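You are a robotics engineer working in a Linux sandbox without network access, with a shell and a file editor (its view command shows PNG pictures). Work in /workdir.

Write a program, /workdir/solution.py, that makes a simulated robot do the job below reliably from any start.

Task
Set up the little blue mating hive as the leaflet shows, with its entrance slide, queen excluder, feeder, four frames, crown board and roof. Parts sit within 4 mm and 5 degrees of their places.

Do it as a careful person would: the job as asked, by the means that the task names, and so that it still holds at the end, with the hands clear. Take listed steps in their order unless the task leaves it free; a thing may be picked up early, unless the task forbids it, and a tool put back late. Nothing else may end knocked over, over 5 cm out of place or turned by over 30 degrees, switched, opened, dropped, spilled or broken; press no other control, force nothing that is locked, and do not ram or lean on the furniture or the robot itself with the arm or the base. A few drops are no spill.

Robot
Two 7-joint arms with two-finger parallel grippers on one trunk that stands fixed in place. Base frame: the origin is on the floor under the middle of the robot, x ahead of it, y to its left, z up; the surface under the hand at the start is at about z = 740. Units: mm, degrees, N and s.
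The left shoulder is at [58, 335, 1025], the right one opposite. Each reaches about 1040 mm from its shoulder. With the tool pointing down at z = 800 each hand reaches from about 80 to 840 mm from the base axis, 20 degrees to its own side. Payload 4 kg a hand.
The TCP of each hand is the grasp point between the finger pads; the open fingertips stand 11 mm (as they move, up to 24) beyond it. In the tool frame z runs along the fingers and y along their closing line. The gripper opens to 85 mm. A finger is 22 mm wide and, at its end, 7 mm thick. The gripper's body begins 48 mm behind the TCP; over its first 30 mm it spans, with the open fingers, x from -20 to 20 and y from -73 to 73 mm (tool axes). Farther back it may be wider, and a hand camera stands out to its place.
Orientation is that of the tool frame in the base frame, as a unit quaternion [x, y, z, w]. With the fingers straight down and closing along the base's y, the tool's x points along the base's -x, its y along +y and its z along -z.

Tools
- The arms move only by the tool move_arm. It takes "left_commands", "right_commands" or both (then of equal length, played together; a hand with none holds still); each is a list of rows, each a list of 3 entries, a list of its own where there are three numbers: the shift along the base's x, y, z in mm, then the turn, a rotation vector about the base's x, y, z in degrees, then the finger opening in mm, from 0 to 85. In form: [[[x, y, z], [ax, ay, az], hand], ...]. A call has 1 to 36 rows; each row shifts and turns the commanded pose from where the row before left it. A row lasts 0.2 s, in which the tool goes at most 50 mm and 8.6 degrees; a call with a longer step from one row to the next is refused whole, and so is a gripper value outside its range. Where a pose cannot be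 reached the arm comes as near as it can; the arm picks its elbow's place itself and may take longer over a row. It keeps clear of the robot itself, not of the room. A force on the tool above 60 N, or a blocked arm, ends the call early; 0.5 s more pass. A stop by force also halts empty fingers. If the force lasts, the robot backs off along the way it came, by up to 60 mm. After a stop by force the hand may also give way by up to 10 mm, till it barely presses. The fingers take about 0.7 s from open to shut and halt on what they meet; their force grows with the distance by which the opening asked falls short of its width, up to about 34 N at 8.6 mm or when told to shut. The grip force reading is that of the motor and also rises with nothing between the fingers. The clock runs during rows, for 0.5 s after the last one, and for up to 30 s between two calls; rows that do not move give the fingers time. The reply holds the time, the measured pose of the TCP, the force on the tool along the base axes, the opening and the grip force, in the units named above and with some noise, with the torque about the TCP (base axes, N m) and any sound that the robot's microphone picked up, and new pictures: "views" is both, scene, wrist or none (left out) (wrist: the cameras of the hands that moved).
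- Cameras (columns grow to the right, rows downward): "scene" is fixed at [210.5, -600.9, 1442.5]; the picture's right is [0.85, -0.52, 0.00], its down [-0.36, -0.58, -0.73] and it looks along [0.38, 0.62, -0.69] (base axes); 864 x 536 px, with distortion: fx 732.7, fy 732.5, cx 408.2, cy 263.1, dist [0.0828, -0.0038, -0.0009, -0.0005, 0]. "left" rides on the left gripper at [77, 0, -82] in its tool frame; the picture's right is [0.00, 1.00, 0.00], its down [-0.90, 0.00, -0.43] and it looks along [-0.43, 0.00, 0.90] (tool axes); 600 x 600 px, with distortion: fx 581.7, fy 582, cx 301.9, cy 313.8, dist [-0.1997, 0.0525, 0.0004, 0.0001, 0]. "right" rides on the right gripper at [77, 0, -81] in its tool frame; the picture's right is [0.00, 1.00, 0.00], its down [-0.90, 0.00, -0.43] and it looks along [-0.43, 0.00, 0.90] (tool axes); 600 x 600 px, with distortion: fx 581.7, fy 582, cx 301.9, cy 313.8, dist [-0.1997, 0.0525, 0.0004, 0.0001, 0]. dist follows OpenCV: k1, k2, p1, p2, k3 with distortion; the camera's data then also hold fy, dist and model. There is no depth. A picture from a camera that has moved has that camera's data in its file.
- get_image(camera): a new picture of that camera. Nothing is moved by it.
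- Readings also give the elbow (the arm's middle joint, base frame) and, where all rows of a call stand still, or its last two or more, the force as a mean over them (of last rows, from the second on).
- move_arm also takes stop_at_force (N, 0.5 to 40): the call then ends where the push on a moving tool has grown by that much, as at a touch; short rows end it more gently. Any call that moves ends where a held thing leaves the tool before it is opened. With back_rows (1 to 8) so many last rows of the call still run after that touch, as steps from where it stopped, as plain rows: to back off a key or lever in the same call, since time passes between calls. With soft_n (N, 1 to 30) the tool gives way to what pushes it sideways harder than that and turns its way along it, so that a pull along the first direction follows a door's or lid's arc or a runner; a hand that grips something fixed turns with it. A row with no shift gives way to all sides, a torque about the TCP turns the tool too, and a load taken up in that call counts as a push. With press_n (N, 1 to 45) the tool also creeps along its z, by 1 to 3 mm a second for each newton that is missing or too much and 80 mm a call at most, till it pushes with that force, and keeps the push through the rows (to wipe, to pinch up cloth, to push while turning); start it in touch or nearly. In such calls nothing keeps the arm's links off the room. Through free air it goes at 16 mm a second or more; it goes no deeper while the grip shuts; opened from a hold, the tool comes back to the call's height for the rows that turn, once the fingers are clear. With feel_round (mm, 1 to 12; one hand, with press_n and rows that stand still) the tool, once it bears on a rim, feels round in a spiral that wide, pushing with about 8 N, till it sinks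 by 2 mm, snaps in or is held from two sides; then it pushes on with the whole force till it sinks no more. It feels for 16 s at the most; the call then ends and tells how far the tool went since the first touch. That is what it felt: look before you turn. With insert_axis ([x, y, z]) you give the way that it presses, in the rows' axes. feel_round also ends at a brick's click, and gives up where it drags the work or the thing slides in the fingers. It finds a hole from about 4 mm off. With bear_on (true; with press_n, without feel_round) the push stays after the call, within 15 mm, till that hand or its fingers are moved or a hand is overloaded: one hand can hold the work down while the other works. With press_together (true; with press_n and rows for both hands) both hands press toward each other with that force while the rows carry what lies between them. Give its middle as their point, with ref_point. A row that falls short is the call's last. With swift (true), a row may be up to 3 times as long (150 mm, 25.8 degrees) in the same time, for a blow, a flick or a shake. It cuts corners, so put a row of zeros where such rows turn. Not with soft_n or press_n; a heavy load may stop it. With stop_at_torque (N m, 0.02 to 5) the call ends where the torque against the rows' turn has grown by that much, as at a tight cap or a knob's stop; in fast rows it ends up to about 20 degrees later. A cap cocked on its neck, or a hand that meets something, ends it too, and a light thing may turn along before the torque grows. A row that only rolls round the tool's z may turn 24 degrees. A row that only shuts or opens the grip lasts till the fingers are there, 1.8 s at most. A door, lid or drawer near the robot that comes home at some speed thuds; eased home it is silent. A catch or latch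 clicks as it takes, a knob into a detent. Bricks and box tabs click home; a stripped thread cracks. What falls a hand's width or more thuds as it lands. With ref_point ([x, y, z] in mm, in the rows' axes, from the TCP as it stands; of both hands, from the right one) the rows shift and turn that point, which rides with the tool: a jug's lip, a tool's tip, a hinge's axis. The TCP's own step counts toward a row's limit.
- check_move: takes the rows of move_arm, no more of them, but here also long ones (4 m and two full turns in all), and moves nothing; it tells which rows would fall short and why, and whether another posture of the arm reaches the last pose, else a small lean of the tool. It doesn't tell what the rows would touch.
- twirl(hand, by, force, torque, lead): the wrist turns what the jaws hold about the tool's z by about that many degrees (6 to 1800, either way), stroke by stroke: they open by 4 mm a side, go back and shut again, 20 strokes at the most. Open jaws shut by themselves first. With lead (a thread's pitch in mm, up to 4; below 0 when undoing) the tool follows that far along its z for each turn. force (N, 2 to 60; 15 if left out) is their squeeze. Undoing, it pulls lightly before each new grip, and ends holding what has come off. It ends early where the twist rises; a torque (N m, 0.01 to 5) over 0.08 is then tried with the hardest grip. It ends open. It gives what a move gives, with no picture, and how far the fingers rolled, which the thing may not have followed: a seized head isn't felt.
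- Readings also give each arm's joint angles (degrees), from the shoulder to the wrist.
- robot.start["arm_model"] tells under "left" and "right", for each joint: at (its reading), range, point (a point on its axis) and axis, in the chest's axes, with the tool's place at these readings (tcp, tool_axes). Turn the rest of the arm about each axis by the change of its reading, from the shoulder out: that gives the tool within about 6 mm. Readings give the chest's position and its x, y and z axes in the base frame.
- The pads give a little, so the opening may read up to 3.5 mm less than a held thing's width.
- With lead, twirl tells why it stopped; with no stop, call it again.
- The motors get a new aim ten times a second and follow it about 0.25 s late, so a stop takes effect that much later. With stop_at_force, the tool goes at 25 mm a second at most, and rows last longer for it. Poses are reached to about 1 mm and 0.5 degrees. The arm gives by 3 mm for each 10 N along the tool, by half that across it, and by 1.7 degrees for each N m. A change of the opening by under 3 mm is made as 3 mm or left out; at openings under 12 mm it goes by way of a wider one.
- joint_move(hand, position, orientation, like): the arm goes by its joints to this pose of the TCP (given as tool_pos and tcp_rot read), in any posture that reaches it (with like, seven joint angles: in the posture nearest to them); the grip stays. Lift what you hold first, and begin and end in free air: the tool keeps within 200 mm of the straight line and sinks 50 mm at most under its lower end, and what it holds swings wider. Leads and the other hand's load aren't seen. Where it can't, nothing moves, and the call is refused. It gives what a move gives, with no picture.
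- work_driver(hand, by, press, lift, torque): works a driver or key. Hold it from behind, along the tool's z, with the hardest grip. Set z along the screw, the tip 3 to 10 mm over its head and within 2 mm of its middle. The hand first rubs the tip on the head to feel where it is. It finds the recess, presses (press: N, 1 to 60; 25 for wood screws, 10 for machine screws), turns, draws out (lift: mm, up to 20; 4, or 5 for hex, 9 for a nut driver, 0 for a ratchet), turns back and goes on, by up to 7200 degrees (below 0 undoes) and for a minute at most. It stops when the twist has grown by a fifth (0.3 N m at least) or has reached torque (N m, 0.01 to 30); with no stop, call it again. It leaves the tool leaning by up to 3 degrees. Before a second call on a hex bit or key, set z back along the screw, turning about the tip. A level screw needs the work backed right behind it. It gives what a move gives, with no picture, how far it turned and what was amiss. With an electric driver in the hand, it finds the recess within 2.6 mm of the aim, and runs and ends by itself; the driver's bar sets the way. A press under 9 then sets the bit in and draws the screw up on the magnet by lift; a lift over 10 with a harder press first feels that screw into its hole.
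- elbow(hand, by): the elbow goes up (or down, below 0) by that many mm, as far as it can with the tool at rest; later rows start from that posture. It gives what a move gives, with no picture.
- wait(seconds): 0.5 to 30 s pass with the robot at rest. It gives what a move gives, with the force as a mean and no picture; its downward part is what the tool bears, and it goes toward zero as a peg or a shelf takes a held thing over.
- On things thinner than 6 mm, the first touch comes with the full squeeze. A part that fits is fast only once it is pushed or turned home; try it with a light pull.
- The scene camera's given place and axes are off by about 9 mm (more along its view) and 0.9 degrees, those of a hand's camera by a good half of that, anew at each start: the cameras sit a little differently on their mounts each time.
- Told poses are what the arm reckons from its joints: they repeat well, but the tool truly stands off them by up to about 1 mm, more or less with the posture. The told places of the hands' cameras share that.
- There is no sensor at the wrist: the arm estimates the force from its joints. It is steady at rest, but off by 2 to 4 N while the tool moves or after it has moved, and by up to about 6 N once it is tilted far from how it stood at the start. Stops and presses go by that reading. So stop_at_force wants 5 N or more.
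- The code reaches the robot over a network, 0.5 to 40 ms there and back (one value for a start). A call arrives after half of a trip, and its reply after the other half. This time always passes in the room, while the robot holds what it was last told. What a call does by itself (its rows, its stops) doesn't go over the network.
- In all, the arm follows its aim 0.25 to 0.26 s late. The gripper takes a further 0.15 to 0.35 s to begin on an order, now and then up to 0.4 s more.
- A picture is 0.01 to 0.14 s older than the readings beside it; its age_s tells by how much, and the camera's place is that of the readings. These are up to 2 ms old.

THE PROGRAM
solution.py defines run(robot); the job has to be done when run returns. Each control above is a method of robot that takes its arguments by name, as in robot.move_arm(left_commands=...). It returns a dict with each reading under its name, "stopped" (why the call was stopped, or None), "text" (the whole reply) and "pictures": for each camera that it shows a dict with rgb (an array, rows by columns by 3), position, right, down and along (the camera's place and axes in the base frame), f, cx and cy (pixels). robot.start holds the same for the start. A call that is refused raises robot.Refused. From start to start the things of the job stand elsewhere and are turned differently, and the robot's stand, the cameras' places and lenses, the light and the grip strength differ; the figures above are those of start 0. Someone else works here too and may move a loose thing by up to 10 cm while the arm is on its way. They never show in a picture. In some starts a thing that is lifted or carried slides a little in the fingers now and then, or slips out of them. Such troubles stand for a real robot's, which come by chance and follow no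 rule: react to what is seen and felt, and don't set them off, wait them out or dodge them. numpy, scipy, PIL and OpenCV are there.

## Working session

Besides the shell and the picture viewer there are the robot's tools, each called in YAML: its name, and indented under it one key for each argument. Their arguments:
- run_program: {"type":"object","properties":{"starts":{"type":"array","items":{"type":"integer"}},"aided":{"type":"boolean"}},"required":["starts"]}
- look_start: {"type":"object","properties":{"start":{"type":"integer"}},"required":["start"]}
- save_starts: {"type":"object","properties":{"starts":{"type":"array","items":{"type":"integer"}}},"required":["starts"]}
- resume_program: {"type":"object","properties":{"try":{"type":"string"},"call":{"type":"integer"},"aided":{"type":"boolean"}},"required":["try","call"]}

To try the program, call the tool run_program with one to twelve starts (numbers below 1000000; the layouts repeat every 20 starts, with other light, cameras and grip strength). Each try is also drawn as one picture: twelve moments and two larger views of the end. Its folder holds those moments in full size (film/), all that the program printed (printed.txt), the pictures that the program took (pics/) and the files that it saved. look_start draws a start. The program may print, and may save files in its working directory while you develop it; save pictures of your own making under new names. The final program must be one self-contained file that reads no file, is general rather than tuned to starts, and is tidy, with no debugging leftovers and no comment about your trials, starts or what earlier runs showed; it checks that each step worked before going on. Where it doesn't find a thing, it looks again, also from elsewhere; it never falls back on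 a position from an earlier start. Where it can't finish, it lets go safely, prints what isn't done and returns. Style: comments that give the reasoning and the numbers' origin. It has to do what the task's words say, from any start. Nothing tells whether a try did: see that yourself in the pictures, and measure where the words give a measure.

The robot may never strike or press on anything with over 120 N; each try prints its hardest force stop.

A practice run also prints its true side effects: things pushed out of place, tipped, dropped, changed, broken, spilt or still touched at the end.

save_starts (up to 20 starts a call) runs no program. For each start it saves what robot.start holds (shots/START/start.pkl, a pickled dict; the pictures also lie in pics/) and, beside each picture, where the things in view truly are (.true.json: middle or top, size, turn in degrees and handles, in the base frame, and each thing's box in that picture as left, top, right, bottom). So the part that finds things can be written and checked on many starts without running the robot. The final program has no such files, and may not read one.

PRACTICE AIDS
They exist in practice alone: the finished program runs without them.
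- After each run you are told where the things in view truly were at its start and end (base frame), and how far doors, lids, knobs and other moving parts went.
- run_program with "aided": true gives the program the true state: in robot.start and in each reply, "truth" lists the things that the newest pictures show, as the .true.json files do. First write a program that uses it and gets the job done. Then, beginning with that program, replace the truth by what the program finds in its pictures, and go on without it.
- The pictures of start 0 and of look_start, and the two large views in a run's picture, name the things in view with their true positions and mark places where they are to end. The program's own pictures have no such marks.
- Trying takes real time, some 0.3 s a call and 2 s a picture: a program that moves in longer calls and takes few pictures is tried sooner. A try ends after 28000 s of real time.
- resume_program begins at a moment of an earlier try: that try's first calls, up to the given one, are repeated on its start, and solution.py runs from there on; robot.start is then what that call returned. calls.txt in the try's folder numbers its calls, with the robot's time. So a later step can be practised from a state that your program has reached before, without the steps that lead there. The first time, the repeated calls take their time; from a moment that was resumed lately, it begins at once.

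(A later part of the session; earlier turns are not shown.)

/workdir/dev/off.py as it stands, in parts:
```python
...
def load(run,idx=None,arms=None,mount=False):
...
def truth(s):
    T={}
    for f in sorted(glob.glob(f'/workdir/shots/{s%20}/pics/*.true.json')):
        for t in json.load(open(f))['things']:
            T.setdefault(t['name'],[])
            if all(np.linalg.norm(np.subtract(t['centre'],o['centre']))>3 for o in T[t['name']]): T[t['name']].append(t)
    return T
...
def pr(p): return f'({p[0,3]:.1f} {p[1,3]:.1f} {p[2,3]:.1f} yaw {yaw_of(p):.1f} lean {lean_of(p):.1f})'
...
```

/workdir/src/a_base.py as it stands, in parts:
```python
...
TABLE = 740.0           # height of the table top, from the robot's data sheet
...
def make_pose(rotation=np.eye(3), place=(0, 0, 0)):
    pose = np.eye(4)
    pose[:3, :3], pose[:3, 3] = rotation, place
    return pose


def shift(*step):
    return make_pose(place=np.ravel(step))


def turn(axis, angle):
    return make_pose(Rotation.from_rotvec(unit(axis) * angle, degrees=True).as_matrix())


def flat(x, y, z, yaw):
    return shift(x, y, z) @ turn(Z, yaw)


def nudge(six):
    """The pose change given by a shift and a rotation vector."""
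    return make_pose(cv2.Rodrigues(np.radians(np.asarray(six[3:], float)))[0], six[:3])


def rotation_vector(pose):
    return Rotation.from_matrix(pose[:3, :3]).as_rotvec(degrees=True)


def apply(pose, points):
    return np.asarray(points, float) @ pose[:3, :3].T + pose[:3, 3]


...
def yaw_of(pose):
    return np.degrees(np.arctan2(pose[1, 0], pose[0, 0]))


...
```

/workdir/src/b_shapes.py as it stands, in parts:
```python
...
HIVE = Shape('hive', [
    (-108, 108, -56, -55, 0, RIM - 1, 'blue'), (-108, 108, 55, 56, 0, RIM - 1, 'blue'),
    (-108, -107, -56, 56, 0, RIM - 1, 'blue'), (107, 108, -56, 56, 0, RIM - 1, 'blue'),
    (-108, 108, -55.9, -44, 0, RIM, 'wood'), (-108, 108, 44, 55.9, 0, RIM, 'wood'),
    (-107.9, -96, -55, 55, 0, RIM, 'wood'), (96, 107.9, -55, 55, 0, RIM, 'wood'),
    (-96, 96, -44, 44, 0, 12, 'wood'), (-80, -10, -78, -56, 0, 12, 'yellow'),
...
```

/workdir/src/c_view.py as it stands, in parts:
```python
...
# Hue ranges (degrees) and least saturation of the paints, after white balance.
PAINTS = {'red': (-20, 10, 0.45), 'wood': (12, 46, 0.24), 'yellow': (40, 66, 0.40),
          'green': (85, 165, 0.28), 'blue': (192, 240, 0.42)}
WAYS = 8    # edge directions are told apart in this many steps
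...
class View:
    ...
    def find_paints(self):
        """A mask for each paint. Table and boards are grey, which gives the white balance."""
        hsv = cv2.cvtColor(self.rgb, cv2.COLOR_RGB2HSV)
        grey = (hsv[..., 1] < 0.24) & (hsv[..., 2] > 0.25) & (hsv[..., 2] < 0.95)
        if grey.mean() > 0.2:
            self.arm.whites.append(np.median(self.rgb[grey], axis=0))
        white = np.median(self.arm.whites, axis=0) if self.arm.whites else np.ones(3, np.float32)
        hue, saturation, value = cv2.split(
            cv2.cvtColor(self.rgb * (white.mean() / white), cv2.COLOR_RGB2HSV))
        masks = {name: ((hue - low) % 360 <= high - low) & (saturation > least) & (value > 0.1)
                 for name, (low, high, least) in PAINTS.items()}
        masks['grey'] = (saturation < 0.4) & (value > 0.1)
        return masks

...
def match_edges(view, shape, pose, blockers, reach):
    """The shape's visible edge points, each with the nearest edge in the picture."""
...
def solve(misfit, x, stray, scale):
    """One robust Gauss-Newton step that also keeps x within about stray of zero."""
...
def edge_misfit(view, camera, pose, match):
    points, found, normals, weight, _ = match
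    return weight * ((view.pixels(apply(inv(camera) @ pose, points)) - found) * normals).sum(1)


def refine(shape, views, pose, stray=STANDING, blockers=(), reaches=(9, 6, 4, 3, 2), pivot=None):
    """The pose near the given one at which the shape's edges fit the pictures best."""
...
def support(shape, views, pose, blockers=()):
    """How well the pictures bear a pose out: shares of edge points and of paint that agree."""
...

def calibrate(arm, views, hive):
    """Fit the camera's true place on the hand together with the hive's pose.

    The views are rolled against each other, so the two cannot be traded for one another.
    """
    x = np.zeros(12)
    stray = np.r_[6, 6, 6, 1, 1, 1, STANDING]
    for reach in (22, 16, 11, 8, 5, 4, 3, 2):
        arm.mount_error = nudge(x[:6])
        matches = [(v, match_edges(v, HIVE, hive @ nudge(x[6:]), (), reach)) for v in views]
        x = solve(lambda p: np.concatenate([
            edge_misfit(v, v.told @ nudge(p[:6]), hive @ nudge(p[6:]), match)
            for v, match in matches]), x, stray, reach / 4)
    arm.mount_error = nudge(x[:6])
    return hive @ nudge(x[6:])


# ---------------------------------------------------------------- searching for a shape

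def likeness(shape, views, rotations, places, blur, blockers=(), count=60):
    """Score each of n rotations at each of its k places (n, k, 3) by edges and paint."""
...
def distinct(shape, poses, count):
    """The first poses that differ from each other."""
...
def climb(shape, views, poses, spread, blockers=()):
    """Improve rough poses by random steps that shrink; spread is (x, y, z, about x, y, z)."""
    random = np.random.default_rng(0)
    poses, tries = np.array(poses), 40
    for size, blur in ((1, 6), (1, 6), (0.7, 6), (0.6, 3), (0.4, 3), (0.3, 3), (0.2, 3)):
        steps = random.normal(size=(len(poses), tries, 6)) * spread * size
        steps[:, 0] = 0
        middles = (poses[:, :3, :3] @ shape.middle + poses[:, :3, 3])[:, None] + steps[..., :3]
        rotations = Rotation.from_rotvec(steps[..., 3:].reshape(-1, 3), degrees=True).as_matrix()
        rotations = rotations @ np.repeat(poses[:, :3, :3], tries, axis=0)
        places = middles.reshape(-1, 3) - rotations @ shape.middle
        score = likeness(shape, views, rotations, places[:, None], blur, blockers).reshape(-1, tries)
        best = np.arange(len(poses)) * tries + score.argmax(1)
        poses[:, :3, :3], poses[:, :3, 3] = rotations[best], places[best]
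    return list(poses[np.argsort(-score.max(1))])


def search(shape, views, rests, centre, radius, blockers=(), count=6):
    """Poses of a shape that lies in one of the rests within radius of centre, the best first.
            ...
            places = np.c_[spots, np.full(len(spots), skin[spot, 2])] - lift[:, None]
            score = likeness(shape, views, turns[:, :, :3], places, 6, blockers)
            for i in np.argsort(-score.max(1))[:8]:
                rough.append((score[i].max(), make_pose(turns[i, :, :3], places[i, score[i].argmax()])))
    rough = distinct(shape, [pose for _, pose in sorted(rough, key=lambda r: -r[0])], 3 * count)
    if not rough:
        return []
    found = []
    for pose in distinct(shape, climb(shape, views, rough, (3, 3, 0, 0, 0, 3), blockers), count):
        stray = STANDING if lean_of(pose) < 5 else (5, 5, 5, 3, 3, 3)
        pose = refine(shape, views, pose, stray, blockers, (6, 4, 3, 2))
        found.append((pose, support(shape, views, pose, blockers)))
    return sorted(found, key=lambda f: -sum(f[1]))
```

View /workdir/tmp/a.png

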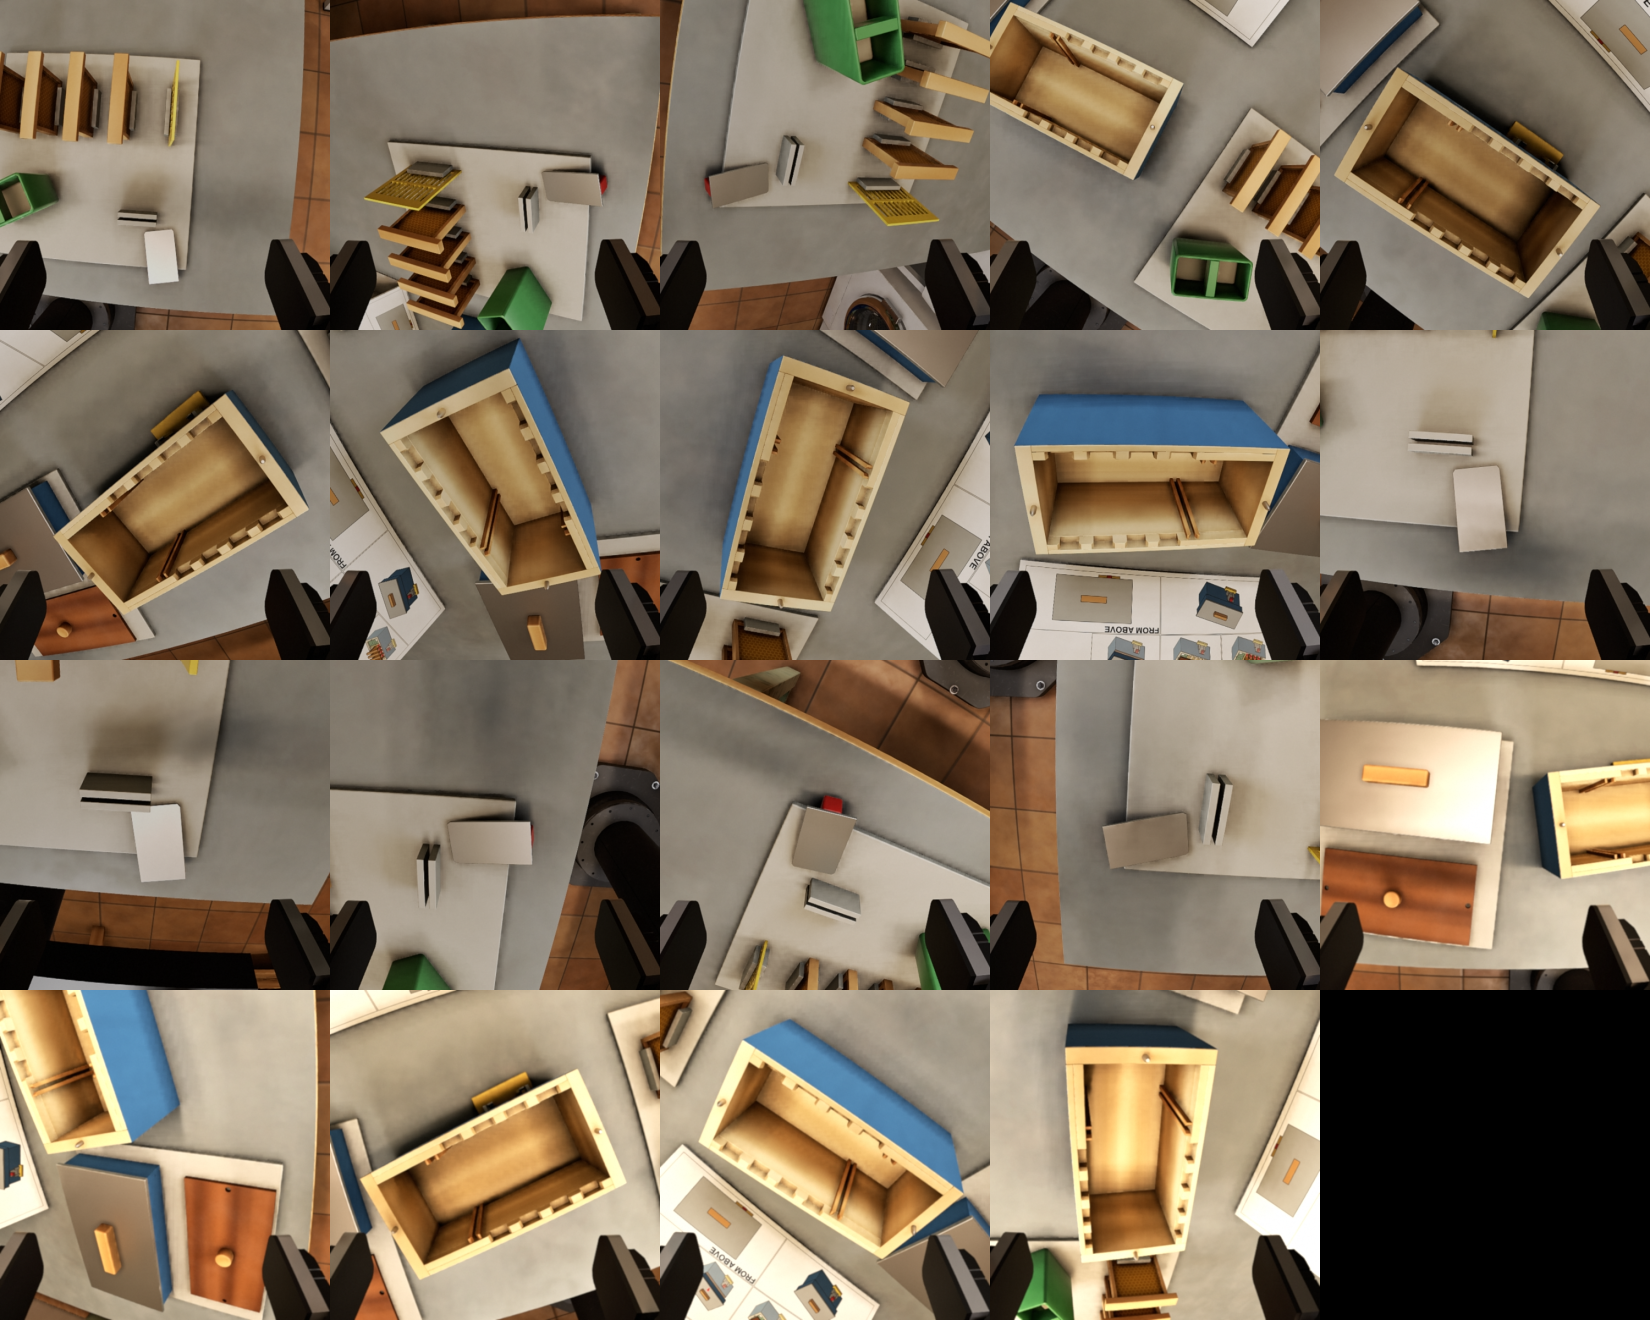

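```bash
cd /workdir && python3 - <<'EOF'
s=open('src/c_view.py').read()
old=s[s.index("        hsv = cv2.cvtColor(self.rgb, cv2.COLOR_RGB2HSV)"):s.index("        hue, saturation, value = cv2.split(")]
new='''        small, white = self.rgb[::4, ::4], np.ones(3, np.float32)
        for limit in (0.4, 0.2, 0.12):
            hsv = cv2.cvtColor(small * (white.mean() / white), cv2.COLOR_RGB2HSV)
            grey = (hsv[..., 1] < limit) & (hsv[..., 2] > 0.2) & (small.max(-1) < 0.95)
            white = np.median(small[grey], axis=0) if grey.any() else white
        if grey.mean() > 0.25 or not self.arm.whites:
            self.arm.whites.append(white / white.mean())
        white = np.median(self.arm.whites, axis=0)
'''
s=s.replace(old,new).replace("self.rgb * (white.mean() / white), cv2.COLOR_RGB2HSV))\n        masks","self.rgb / white, cv2.COLOR_RGB2HSV))\n        masks")
s=s.replace("'wood': (12, 46, 0.24)","'wood': (10, 58, 0.17)").replace("'green': (85, 165, 0.28)","'green': (85, 165, 0.2)").replace("'yellow': (40, 66, 0.40)","'yellow': (42, 66, 0.42)")
open('src/c_view.py','w').write(s)
EOF
cd dev && cat > t3.py <<'EOF'
from off import *
for s in (0,1,2,7,8,10,13,16,17):
    V,A=load(f'009_start{s}'); T=truth(s)
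    t=T['mating hive'][0]; Ht=flat(*t['centre'][:2],TABLE,t['yaw'])@shift(0,11,0)
    t0=time.time()
    r=search(HIVE,[V[3]],[shift(0,0,TABLE)],np.array([540,20,0]),260)
    print(s,'true',pr(Ht),'t',round(time.time()-t0,1))
    for p,q in r[:3]: print('    ',pr(p),np.round(q,2).tolist())
    t0=time.time()
    for arm,vs in ((A['right'],[V[4],V[6],V[7]]),(A['right'],V[4:9]),(A['left'],V[16:19])):
        H=calibrate(arm,vs,r[0][0]); print('   cal',pr(H),np.round(support(HIVE,vs,H),2).tolist(),np.round(support(HIVE,vs,H@turn(Z,180)),2).tolist(),arm.mount_error[:3,3],rotation_vector(arm.mount_error).round(2).tolist(),round(time.time()-t0,1))
EOF
python3 t3.py
```

```text
0 true (603.1 80.5 740.0 yaw 98.0 lean 0.0) t 5.9
     (605.2 78.1 736.7 yaw 97.8 lean 0.2) [0.93, 0.63]
     (596.0 93.4 740.2 yaw 82.1 lean 0.1) [0.43, 0.77]
     (601.8 90.5 742.1 yaw -82.3 lean 0.4) [0.62, 0.5]
   cal (604.4 81.1 736.7 yaw 98.0 lean 0.1) [0.96, 0.67] [0.8, 0.65] [-3.3 -1.5 -0.6] [-0.0, 0.15, -0.12] 0.2
   cal (604.6 81.1 736.7 yaw 98.1 lean 0.2) [0.96, 0.68] [0.8, 0.69] [-2.9 -1.7 -0.5] [-0.06, 0.07, -0.25] 0.5
   cal (603.4 80.9 736.9 yaw 98.4 lean 0.0) [0.97, 0.78] [0.79, 0.78] [ 0.4  2.6 11.5] [0.01, 0.81, -0.38] 0.7
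1 true (570.1 146.5 740.0 yaw 98.0 lean 0.0) t 5.8
     (563.1 151.4 742.0 yaw 98.6 lean 0.2) [0.91, 0.66]
     (559.7 172.0 741.7 yaw 98.6 lean 0.2) [0.68, 0.81]
     (562.8 151.4 742.0 yaw -81.4 lean 0.3) [0.79, 0.65]
   cal (565.8 148.9 741.9 yaw 97.9 lean 0.6) [0.66, 0.69] [0.54, 0.67] [-0.6  2.  -0.7] [0.27, 0.54, 0.63] 0.2
   cal (568.1 147.3 742.1 yaw 98.2 lean 0.1) [0.97, 0.66] [0.79, 0.65] [ 3.8 -1.2 -1.4] [-0.02, 0.26, 0.46] 0.5
   cal (564.1 153.1 741.8 yaw 98.0 lean 0.4) [0.65, 0.54] [0.56, 0.55] [ 3.1  6.8 -1.8] [0.87, -0.09, -0.6] 0.7
2 true (607.0 -30.0 740.0 yaw -95.0 lean 0.0) t 6.4
     (610.6 -25.6 741.1 yaw -94.8 lean 0.3) [0.93, 0.77]
     (610.2 -37.9 740.7 yaw 85.1 lean 0.2) [0.77, 0.76]
     (611.8 -13.7 741.1 yaw -94.8 lean 0.2) [0.71, 0.57]
   cal (605.6 -29.1 741.2 yaw -94.8 lean 1.4) [0.65, 0.78] [0.56, 0.76] [-0.  -5.5  0.1] [-1.86, -0.06, -0.16] 0.2
   cal (605.1 -30.8 741.1 yaw -95.3 lean 1.5) [0.64, 0.76] [0.52, 0.74] [-0.4 -4.8  0.5] [-1.91, 0.21, 0.4] 0.5
   cal (606.1 -29.8 741.2 yaw -94.6 lean 0.0) [0.94, 0.72] [0.83, 0.7] [ 2.5 -1.7  3.1] [0.36, 0.2, 0.22] 0.7
7 true (521.0 20.5 740.0 yaw -133.0 lean 0.0) t 5.8
     (526.6 17.1 740.3 yaw -133.1 lean 0.1) [0.92, 0.98]
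     (526.7 16.9 740.3 yaw 47.0 lean 0.0) [0.82, 0.96]
     (551.1 43.0 740.2 yaw 46.9 lean 0.0) [0.49, 0.83]
   cal (521.4 19.7 740.4 yaw -129.1 lean 1.7) [0.62, 0.81] [0.55, 0.87] [-0.4 -4.5 -0.8] [-1.14, -0.49, -4.09] 0.2
   cal (521.8 19.5 740.4 yaw -130.0 lean 0.7) [0.56, 0.74] [0.49, 0.74] [-1.9 -6.8  0.1] [-1.61, -0.3, -2.58] 0.5
   cal (520.7 21.5 740.1 yaw -132.8 lean 0.1) [0.96, 0.76] [0.81, 0.73] [ 6.   3.6 -6.6] [-0.3, -0.38, -0.49] 0.7
8 true (669.2 96.5 740.0 yaw -17.0 lean 0.0) t 5.9
     (673.8 98.6 740.3 yaw -16.3 lean 0.6) [0.86, 0.66]
     (674.4 100.4 740.9 yaw 162.3 lean 0.1) [0.48, 0.61]
     (659.6 152.6 740.1 yaw 59.6 lean 0.1) [0.43, 0.61]
   cal (669.0 95.5 740.5 yaw -16.5 lean 0.9) [0.87, 0.81] [0.69, 0.8] [ 1.3 -0.5  9.8] [-0.87, -0.53, -0.03] 0.2
   cal (669.3 96.0 740.6 yaw -16.0 lean 0.3) [0.89, 0.78] [0.75, 0.78] [-1.8  3.1  9.7] [-0.22, 0.05, -0.34] 0.5
   cal (668.6 95.9 740.4 yaw -16.0 lean 0.3) [0.98, 0.76] [0.84, 0.74] [0.5 4.3 2.3] [0.15, 0.19, -0.8] 0.7
10 true (602.9 -40.1 740.0 yaw -96.0 lean 0.0) t 6.8
     (602.6 -42.4 741.5 yaw -95.7 lean 0.2) [0.96, 0.65]
     (602.4 -42.4 741.6 yaw 84.2 lean 0.2) [0.83, 0.64]
     (596.9 -61.6 740.0 yaw 93.2 lean 0.0) [0.47, 0.86]
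   cal (602.3 -41.1 741.5 yaw -95.7 lean 0.1) [0.97, 0.75] [0.83, 0.79] [0.2 1.2 0. ] [0.17, -0.2, -0.06] 0.2
   cal (602.4 -41.3 741.4 yaw -96.2 lean 0.1) [0.97, 0.75] [0.82, 0.73] [ 1.6  2.5 -0. ] [0.38, -0.46, 0.38] 0.5
   cal (602.1 -40.0 741.6 yaw -95.8 lean 0.1) [0.97, 0.78] [0.82, 0.83] [-2.9 -2.4  4.2] [0.6, -0.26, 0.12] 0.7
13 true (544.7 37.1 740.0 yaw -171.0 lean 0.0) t 6.5
     (552.3 42.2 741.0 yaw -170.3 lean 0.4) [0.94, 0.94]
     (552.3 41.9 741.0 yaw 9.7 lean 0.2) [0.77, 0.93]
     (540.6 39.8 741.2 yaw 9.7 lean 0.2) [0.6, 0.91]
   cal (548.6 40.0 741.1 yaw -169.0 lean 1.2) [0.51, 0.71] [0.4, 0.69] [  2.5 -10.7  -0.8] [-2.34, -0.41, -1.34] 0.2
   cal (545.3 37.9 740.7 yaw -171.1 lean 0.1) [0.91, 0.74] [0.76, 0.72] [0.4 4.5 0.8] [-0.61, -0.22, 0.77] 0.5
   cal (547.9 39.6 741.1 yaw -171.3 lean 0.5) [0.66, 0.89] [0.53, 0.88] [-3.4 -2.6  3.6] [0.11, -0.0, 0.58] 0.7
16 true (415.2 44.6 740.0 yaw 53.0 lean 0.0) t 6.5
     (421.6 45.3 740.7 yaw 53.3 lean 0.3) [0.9, 0.67]
     (383.7 -4.5 740.1 yaw -126.6 lean 0.1) [0.56, 0.67]
     (371.2 62.7 739.7 yaw 150.2 lean 0.1) [0.39, 0.68]
   cal (416.9 45.8 740.7 yaw 53.8 lean 0.5) [0.65, 0.78] [0.52, 0.78] [-0.8 -0.5  0.3] [-0.56, 0.05, -0.59] 0.2
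   cal (414.5 43.4 740.7 yaw 53.9 lean 1.1) [0.61, 0.82] [0.47, 0.73] [ 0.8 -2.6  0.7] [-1.4, -0.34, -0.66] 0.5
   cal (415.7 43.7 740.4 yaw 53.1 lean 0.3) [0.95, 0.6] [0.78, 0.59] [-0.7  0.5 -6.1] [0.16, 0.32, 0.2] 0.7
17 true (450.0 85.0 740.0 yaw -95.0 lean 0.0) t 5.6
     (451.9 90.6 738.7 yaw -95.7 lean 0.1) [0.96, 0.67]
     (452.0 90.6 738.8 yaw 84.3 lean 0.2) [0.71, 0.65]
     (405.3 106.7 740.1 yaw 163.4 lean 0.0) [0.42, 0.64]
   cal (450.9 85.2 738.7 yaw -95.4 lean 0.1) [0.99, 0.8] [0.85, 0.77] [ 3.5  3.6 -0.2] [0.09, -0.01, -0.29] 0.2
   cal (450.9 85.3 738.7 yaw -95.6 lean 0.1) [0.98, 0.74] [0.84, 0.69] [ 3.8  4.4 -0.2] [0.23, -0.06, -0.13] 0.6
   cal (451.3 84.8 738.7 yaw -94.9 lean 0.2) [0.97, 0.75] [0.79, 0.73] [-2.7 -0.7  2.3] [-0.2, 0.07, -0.15] 0.8
```

```bash
cd /workdir && python3 - <<'EOF'
s=open('src/c_view.py').read()
a=s.index("def calibrate("); b=s.index("# ---------------------------------------------------------------- searching for a shape")
s=s[:a]+s[b:]
s+='''

def track(shape, views, pose, spread, blockers=(), stray=None):
    """Find a shape again that is within spread (along and about its own axes) of a pose.

    Returns the pose and its support.
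    """
    random, spread = np.random.default_rng(0), np.array(spread, float)
    turns = np.array([(pose @ nudge(np.r_[0, 0, 0, spread[3:] * random.uniform(-1, 1, 3)]))[:3, :3]
                      for _ in range(24)])
    middles = apply(pose, shape.middle + spread[:3] * random.uniform(-1, 1, (24, 150, 3)))
    places = middles - (turns @ shape.middle)[:, None]
    score = likeness(shape, views, turns, places, 6, blockers)
    rough = [make_pose(turns[i], places[i, score[i].argmax()]) for i in np.argsort(-score.max(1))[:6]]
    found = []
    for guess in [pose] + climb(shape, views, rough, np.minimum(spread / 3, 3), blockers)[:3]:
        guess = refine(shape, views, guess, spread if stray is None else stray, blockers, (6, 4, 3, 2))
        found.append((guess, support(shape, views, guess, blockers)))
    return max(found, key=lambda f: f[1][0] + 0.3 * f[1][1])


def calibrate(arm, views, hive):
    """Fit the camera's true place on the hand together with the hive's pose.

    The views are rolled against each other, so the two cannot be traded for one another. Each
    view finds the hive by itself first, since the rim's many parallel edges are easily mixed up.
    """
    alone = [track(HIVE, [view], hive, (18, 18, 10, 1, 1, 3))[0] for view in views]
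    hive = flat(*hive[:2, 3], TABLE, yaw_of(hive))
    x, stray = np.zeros(12), np.r_[4, 4, 7, 0.7, 0.7, 0.7, 20, 20, 0.5, 0.1, 0.1, 10]
    for scale in (8, 2, 1, 0.75, 0.5):
        matches = [match_edges(view, HIVE, pose, (), 3) for view, pose in zip(views, alone)]
        x = solve(lambda p: np.concatenate([
            edge_misfit(view, view.told @ nudge(p[:6]), hive @ nudge(p[6:]), match)
            for view, match in zip(views, matches)]), x, stray, scale)
        if scale <= 1:
            arm.mount_error, alone = nudge(x[:6]), [hive @ nudge(x[6:])] * len(views)
    return alone[0]
'''
# climb steps in the shape's own axes
s=s.replace('''        middles = (poses[:, :3, :3] @ shape.middle + poses[:, :3, 3])[:, None] + steps[..., :3]
        rotations = Rotation.from_rotvec(steps[..., 3:].reshape(-1, 3), degrees=True).as_matrix()
        rotations = rotations @ np.repeat(poses[:, :3, :3], tries, axis=0)
''','''        middles = ((shape.middle + steps[..., :3]) @ poses[:, :3, :3].transpose(0, 2, 1)
                   + poses[:, None, :3, 3])
        rotations = Rotation.from_rotvec(steps[..., 3:].reshape(-1, 3), degrees=True).as_matrix()
        rotations = np.repeat(poses[:, :3, :3], tries, axis=0) @ rotations
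''').replace('"""Improve rough poses by random steps that shrink; spread is (x, y, z, about x, y, z)."""','"""Improve rough poses by random steps that shrink, along and about their own axes."""')
s=s.replace('''    for pose in distinct(shape, climb(shape, views, rough, (3, 3, 0, 0, 0, 3), blockers), count):''','''    spread = (3, 3, 0, 0, 0, 3) if len(rests) == 1 else (2, 2, 2, 2, 2, 2)
    for pose in distinct(shape, climb(shape, views, rough, spread, blockers), count):''')
open('src/c_view.py','w').write(s)
EOF
cd dev && cat > t3.py <<'EOF'
from off import *
for s in (0,1,2,7,8,10,13,16,17):
    V,A=load(f'009_start{s}'); T=truth(s)
    t=T['mating hive'][0]; Ht=flat(*t['centre'][:2],TABLE,t['yaw'])@shift(0,11,0)
    print(s,'true',pr(Ht))
    for arm,vs in ((A['right'],[V[4],V[6],V[7]]),(A['right'],[V[5],V[8],V[7]]),(A['right'],V[4:9]),(A['left'],V[16:19])):
        t0=time.time(); arm.mount_error=np.eye(4)
        H=calibrate(arm,vs,Ht@flat(5,-6,0,1)); print('   cal',pr(H),np.round(support(HIVE,vs,H),2).tolist(),np.round(support(HIVE,vs,H@turn(Z,180)),2).tolist(),arm.mount_error[:3,3],rotation_vector(arm.mount_error).round(2).tolist(),round(time.time()-t0,1))
EOF
python3 t3.py; python3 -c "
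from off import *
print([truth(s)['mating hive'][0]['foot_top_z'][0] for s in range(20)])"
```

```text
0 true (603.1 80.5 740.0 yaw 98.0 lean 0.0)
   cal (603.6 80.5 740.0 yaw 98.1 lean 0.1) [0.97, 0.67] [0.8, 0.65] [-3.3 -0.1 -3.6] [-0.02, 0.16, -0.16] 4.4
   cal (603.7 80.6 740.0 yaw 97.9 lean 0.1) [0.97, 0.71] [0.8, 0.7] [-2.3  0.4 -3.4] [0.02, -0.05, -0.08] 3.9
   cal (603.7 80.6 740.0 yaw 98.0 lean 0.1) [0.96, 0.65] [0.79, 0.64] [-2.7 -0.1 -3.6] [-0.04, 0.04, -0.13] 4.8
   cal (602.6 81.2 740.0 yaw 98.3 lean 0.0) [0.97, 0.78] [0.79, 0.78] [0.6 4.  8.6] [0.0, 0.77, -0.29] 4.4
1 true (570.1 146.5 740.0 yaw 98.0 lean 0.0)
   cal (568.6 147.5 740.0 yaw 98.4 lean 0.0) [0.98, 0.64] [0.8, 0.65] [ 3.3 -2.8  0.7] [-0.15, 0.35, 0.27] 4.6
   cal (568.4 147.6 740.0 yaw 98.6 lean 0.0) [0.97, 0.71] [0.78, 0.7] [ 2.5 -2.1  0.5] [0.02, 0.53, 0.09] 4.1
   cal (568.5 147.6 740.1 yaw 98.3 lean 0.0) [0.97, 0.66] [0.79, 0.65] [ 3.4 -2.1  0.5] [-0.01, 0.34, 0.31] 4.9
   cal (568.2 147.2 740.0 yaw 98.1 lean 0.1) [0.97, 0.62] [0.81, 0.65] [ 5.6 -2.4 -0.9] [0.36, 0.17, -0.7] 4.5
2 true (607.0 -30.0 740.0 yaw -95.0 lean 0.0)
   cal (606.0 -30.6 739.9 yaw -95.0 lean 0.0) [0.97, 0.77] [0.86, 0.75] [0.6 4.9 2. ] [-0.29, 0.04, 0.02] 4.4
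   cal (605.8 -30.4 740.0 yaw -94.7 lean 0.0) [0.93, 0.73] [0.8, 0.72] [-0.7  3.2  2. ] [-0.6, 0.32, -0.03] 3.8
   cal (606.0 -30.5 739.9 yaw -95.0 lean 0.0) [0.96, 0.76] [0.84, 0.74] [-0.   4.4  2. ] [-0.36, 0.16, 0.05] 4.8
   cal (606.3 -30.0 740.0 yaw -94.5 lean 0.0) [0.94, 0.85] [0.83, 0.83] [ 2.2 -2.3  4.2] [0.35, 0.26, 0.09] 4.4
7 true (521.0 20.5 740.0 yaw -133.0 lean 0.0)
   cal (521.3 20.2 740.0 yaw -133.2 lean 0.1) [0.88, 0.84] [0.79, 0.82] [-5.6  3.7  1.5] [0.18, -0.02, 0.19] 4.5
   cal (521.0 20.4 740.0 yaw -133.2 lean 0.1) [0.92, 0.75] [0.79, 0.73] [-5.7  2.6  1.4] [0.02, -0.01, 0.21] 4.0
   cal (521.0 20.2 740.0 yaw -133.1 lean 0.1) [0.89, 0.76] [0.77, 0.75] [-5.7  3.   1.3] [0.07, 0.03, 0.14] 4.8
   cal (520.8 21.3 739.9 yaw -132.6 lean 0.0) [0.96, 0.76] [0.81, 0.73] [ 5.4  3.5 -6.4] [-0.31, -0.26, -0.7] 4.3
8 true (669.2 96.5 740.0 yaw -17.0 lean 0.0)
   cal (669.2 96.4 740.0 yaw -16.6 lean 0.1) [0.94, 0.82] [0.77, 0.87] [ 2.6  4.3 10.7] [-0.04, -0.74, 0.15] 4.2
   cal (669.5 96.5 740.0 yaw -16.8 lean 0.0) [0.98, 0.72] [0.84, 0.75] [-0.4  2.6 10.3] [-0.25, -0.27, 0.44] 3.7
   cal (669.3 96.4 740.0 yaw -16.8 lean 0.0) [0.89, 0.76] [0.75, 0.75] [-0.1  2.9 10.2] [-0.22, -0.31, 0.42] 4.6
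   cal (669.0 96.3 740.0 yaw -16.8 lean 0.0) [0.98, 0.73] [0.84, 0.71] [2.  4.3 2.7] [0.17, -0.13, -0.08] 4.3
10 true (602.9 -40.1 740.0 yaw -96.0 lean 0.0)
   cal (602.8 -41.0 740.0 yaw -95.5 lean 0.0) [0.97, 0.75] [0.83, 0.73] [-0.2  0.5  1.5] [0.17, -0.12, -0.23] 4.3
   cal (602.9 -41.2 740.0 yaw -95.8 lean 0.0) [0.98, 0.81] [0.81, 0.75] [0.7 1.2 1.4] [0.25, -0.26, 0.05] 3.8
   cal (602.8 -41.1 740.0 yaw -95.9 lean 0.0) [0.97, 0.73] [0.82, 0.75] [1.1 1.8 1.3] [0.37, -0.35, 0.13] 4.7
   cal (602.5 -40.3 740.0 yaw -95.8 lean 0.0) [0.97, 0.78] [0.82, 0.8] [-2.9 -3.2  5.7] [0.59, -0.27, 0.14] 4.4
13 true (544.7 37.1 740.0 yaw -171.0 lean 0.0)
   cal (545.7 37.6 740.0 yaw -171.0 lean 0.0) [0.94, 0.72] [0.79, 0.7] [0.4 4.7 1.7] [-0.59, -0.18, 0.58] 5.2
   cal (545.5 38.1 740.0 yaw -171.0 lean 0.1) [0.96, 0.74] [0.8, 0.72] [-0.   4.   1.6] [-0.64, -0.15, 0.64] 4.7
   cal (545.5 38.0 739.9 yaw -171.0 lean 0.1) [0.91, 0.73] [0.76, 0.72] [0.4 4.6 1.6] [-0.54, -0.21, 0.66] 5.5
   cal (543.7 37.4 740.1 yaw -171.1 lean 0.1) [0.94, 0.92] [0.82, 0.91] [-3.1 -0.6  5.1] [0.14, -0.68, 0.11] 5.0
16 true (415.2 44.6 740.0 yaw 53.0 lean 0.0)
   cal (414.5 44.0 740.0 yaw 53.4 lean 0.0) [0.93, 0.8] [0.78, 0.8] [0.2 6.3 1.9] [0.0, -0.27, -0.05] 4.7
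   cal (414.9 44.1 739.9 yaw 53.1 lean 0.0) [0.93, 0.81] [0.78, 0.79] [0.3 6.5 1.9] [0.01, -0.28, 0.14] 4.2
   cal (414.6 44.0 739.9 yaw 53.3 lean 0.0) [0.93, 0.74] [0.78, 0.74] [0.1 6.4 1.8] [0.01, -0.23, -0.04] 5.1
   cal (415.5 43.7 739.9 yaw 53.2 lean 0.1) [0.95, 0.62] [0.78, 0.61] [-0.9  0.1 -5.5] [0.14, 0.36, 0.07] 4.3
17 true (450.0 85.0 740.0 yaw -95.0 lean 0.0)
   cal (450.6 84.9 740.0 yaw -95.4 lean 0.1) [0.98, 0.74] [0.85, 0.72] [ 3.5  4.3 -1.4] [0.1, 0.01, -0.31] 4.2
   cal (450.7 85.1 740.0 yaw -95.5 lean 0.0) [0.98, 0.63] [0.84, 0.61] [ 3.8  5.1 -1.4] [0.26, -0.04, -0.22] 3.6
   cal (450.7 85.1 740.0 yaw -95.5 lean 0.1) [0.98, 0.74] [0.84, 0.72] [ 3.6  5.  -1.4] [0.23, -0.02, -0.21] 4.4
   cal (450.9 85.0 740.0 yaw -94.9 lean 0.1) [0.97, 0.76] [0.8, 0.73] [-2.5  0.   1.1] [-0.17, 0.03, -0.09] 4.2
[740.0, 740.0, 740.0, 740.0, 740.0, 740.0, 740.0, 740.0, 740.0, 740.0, 740.0, 740.0, 740.0, 740.0, 740.0, 740.0, 740.0, 740.0, 740.0, 740.0]
```

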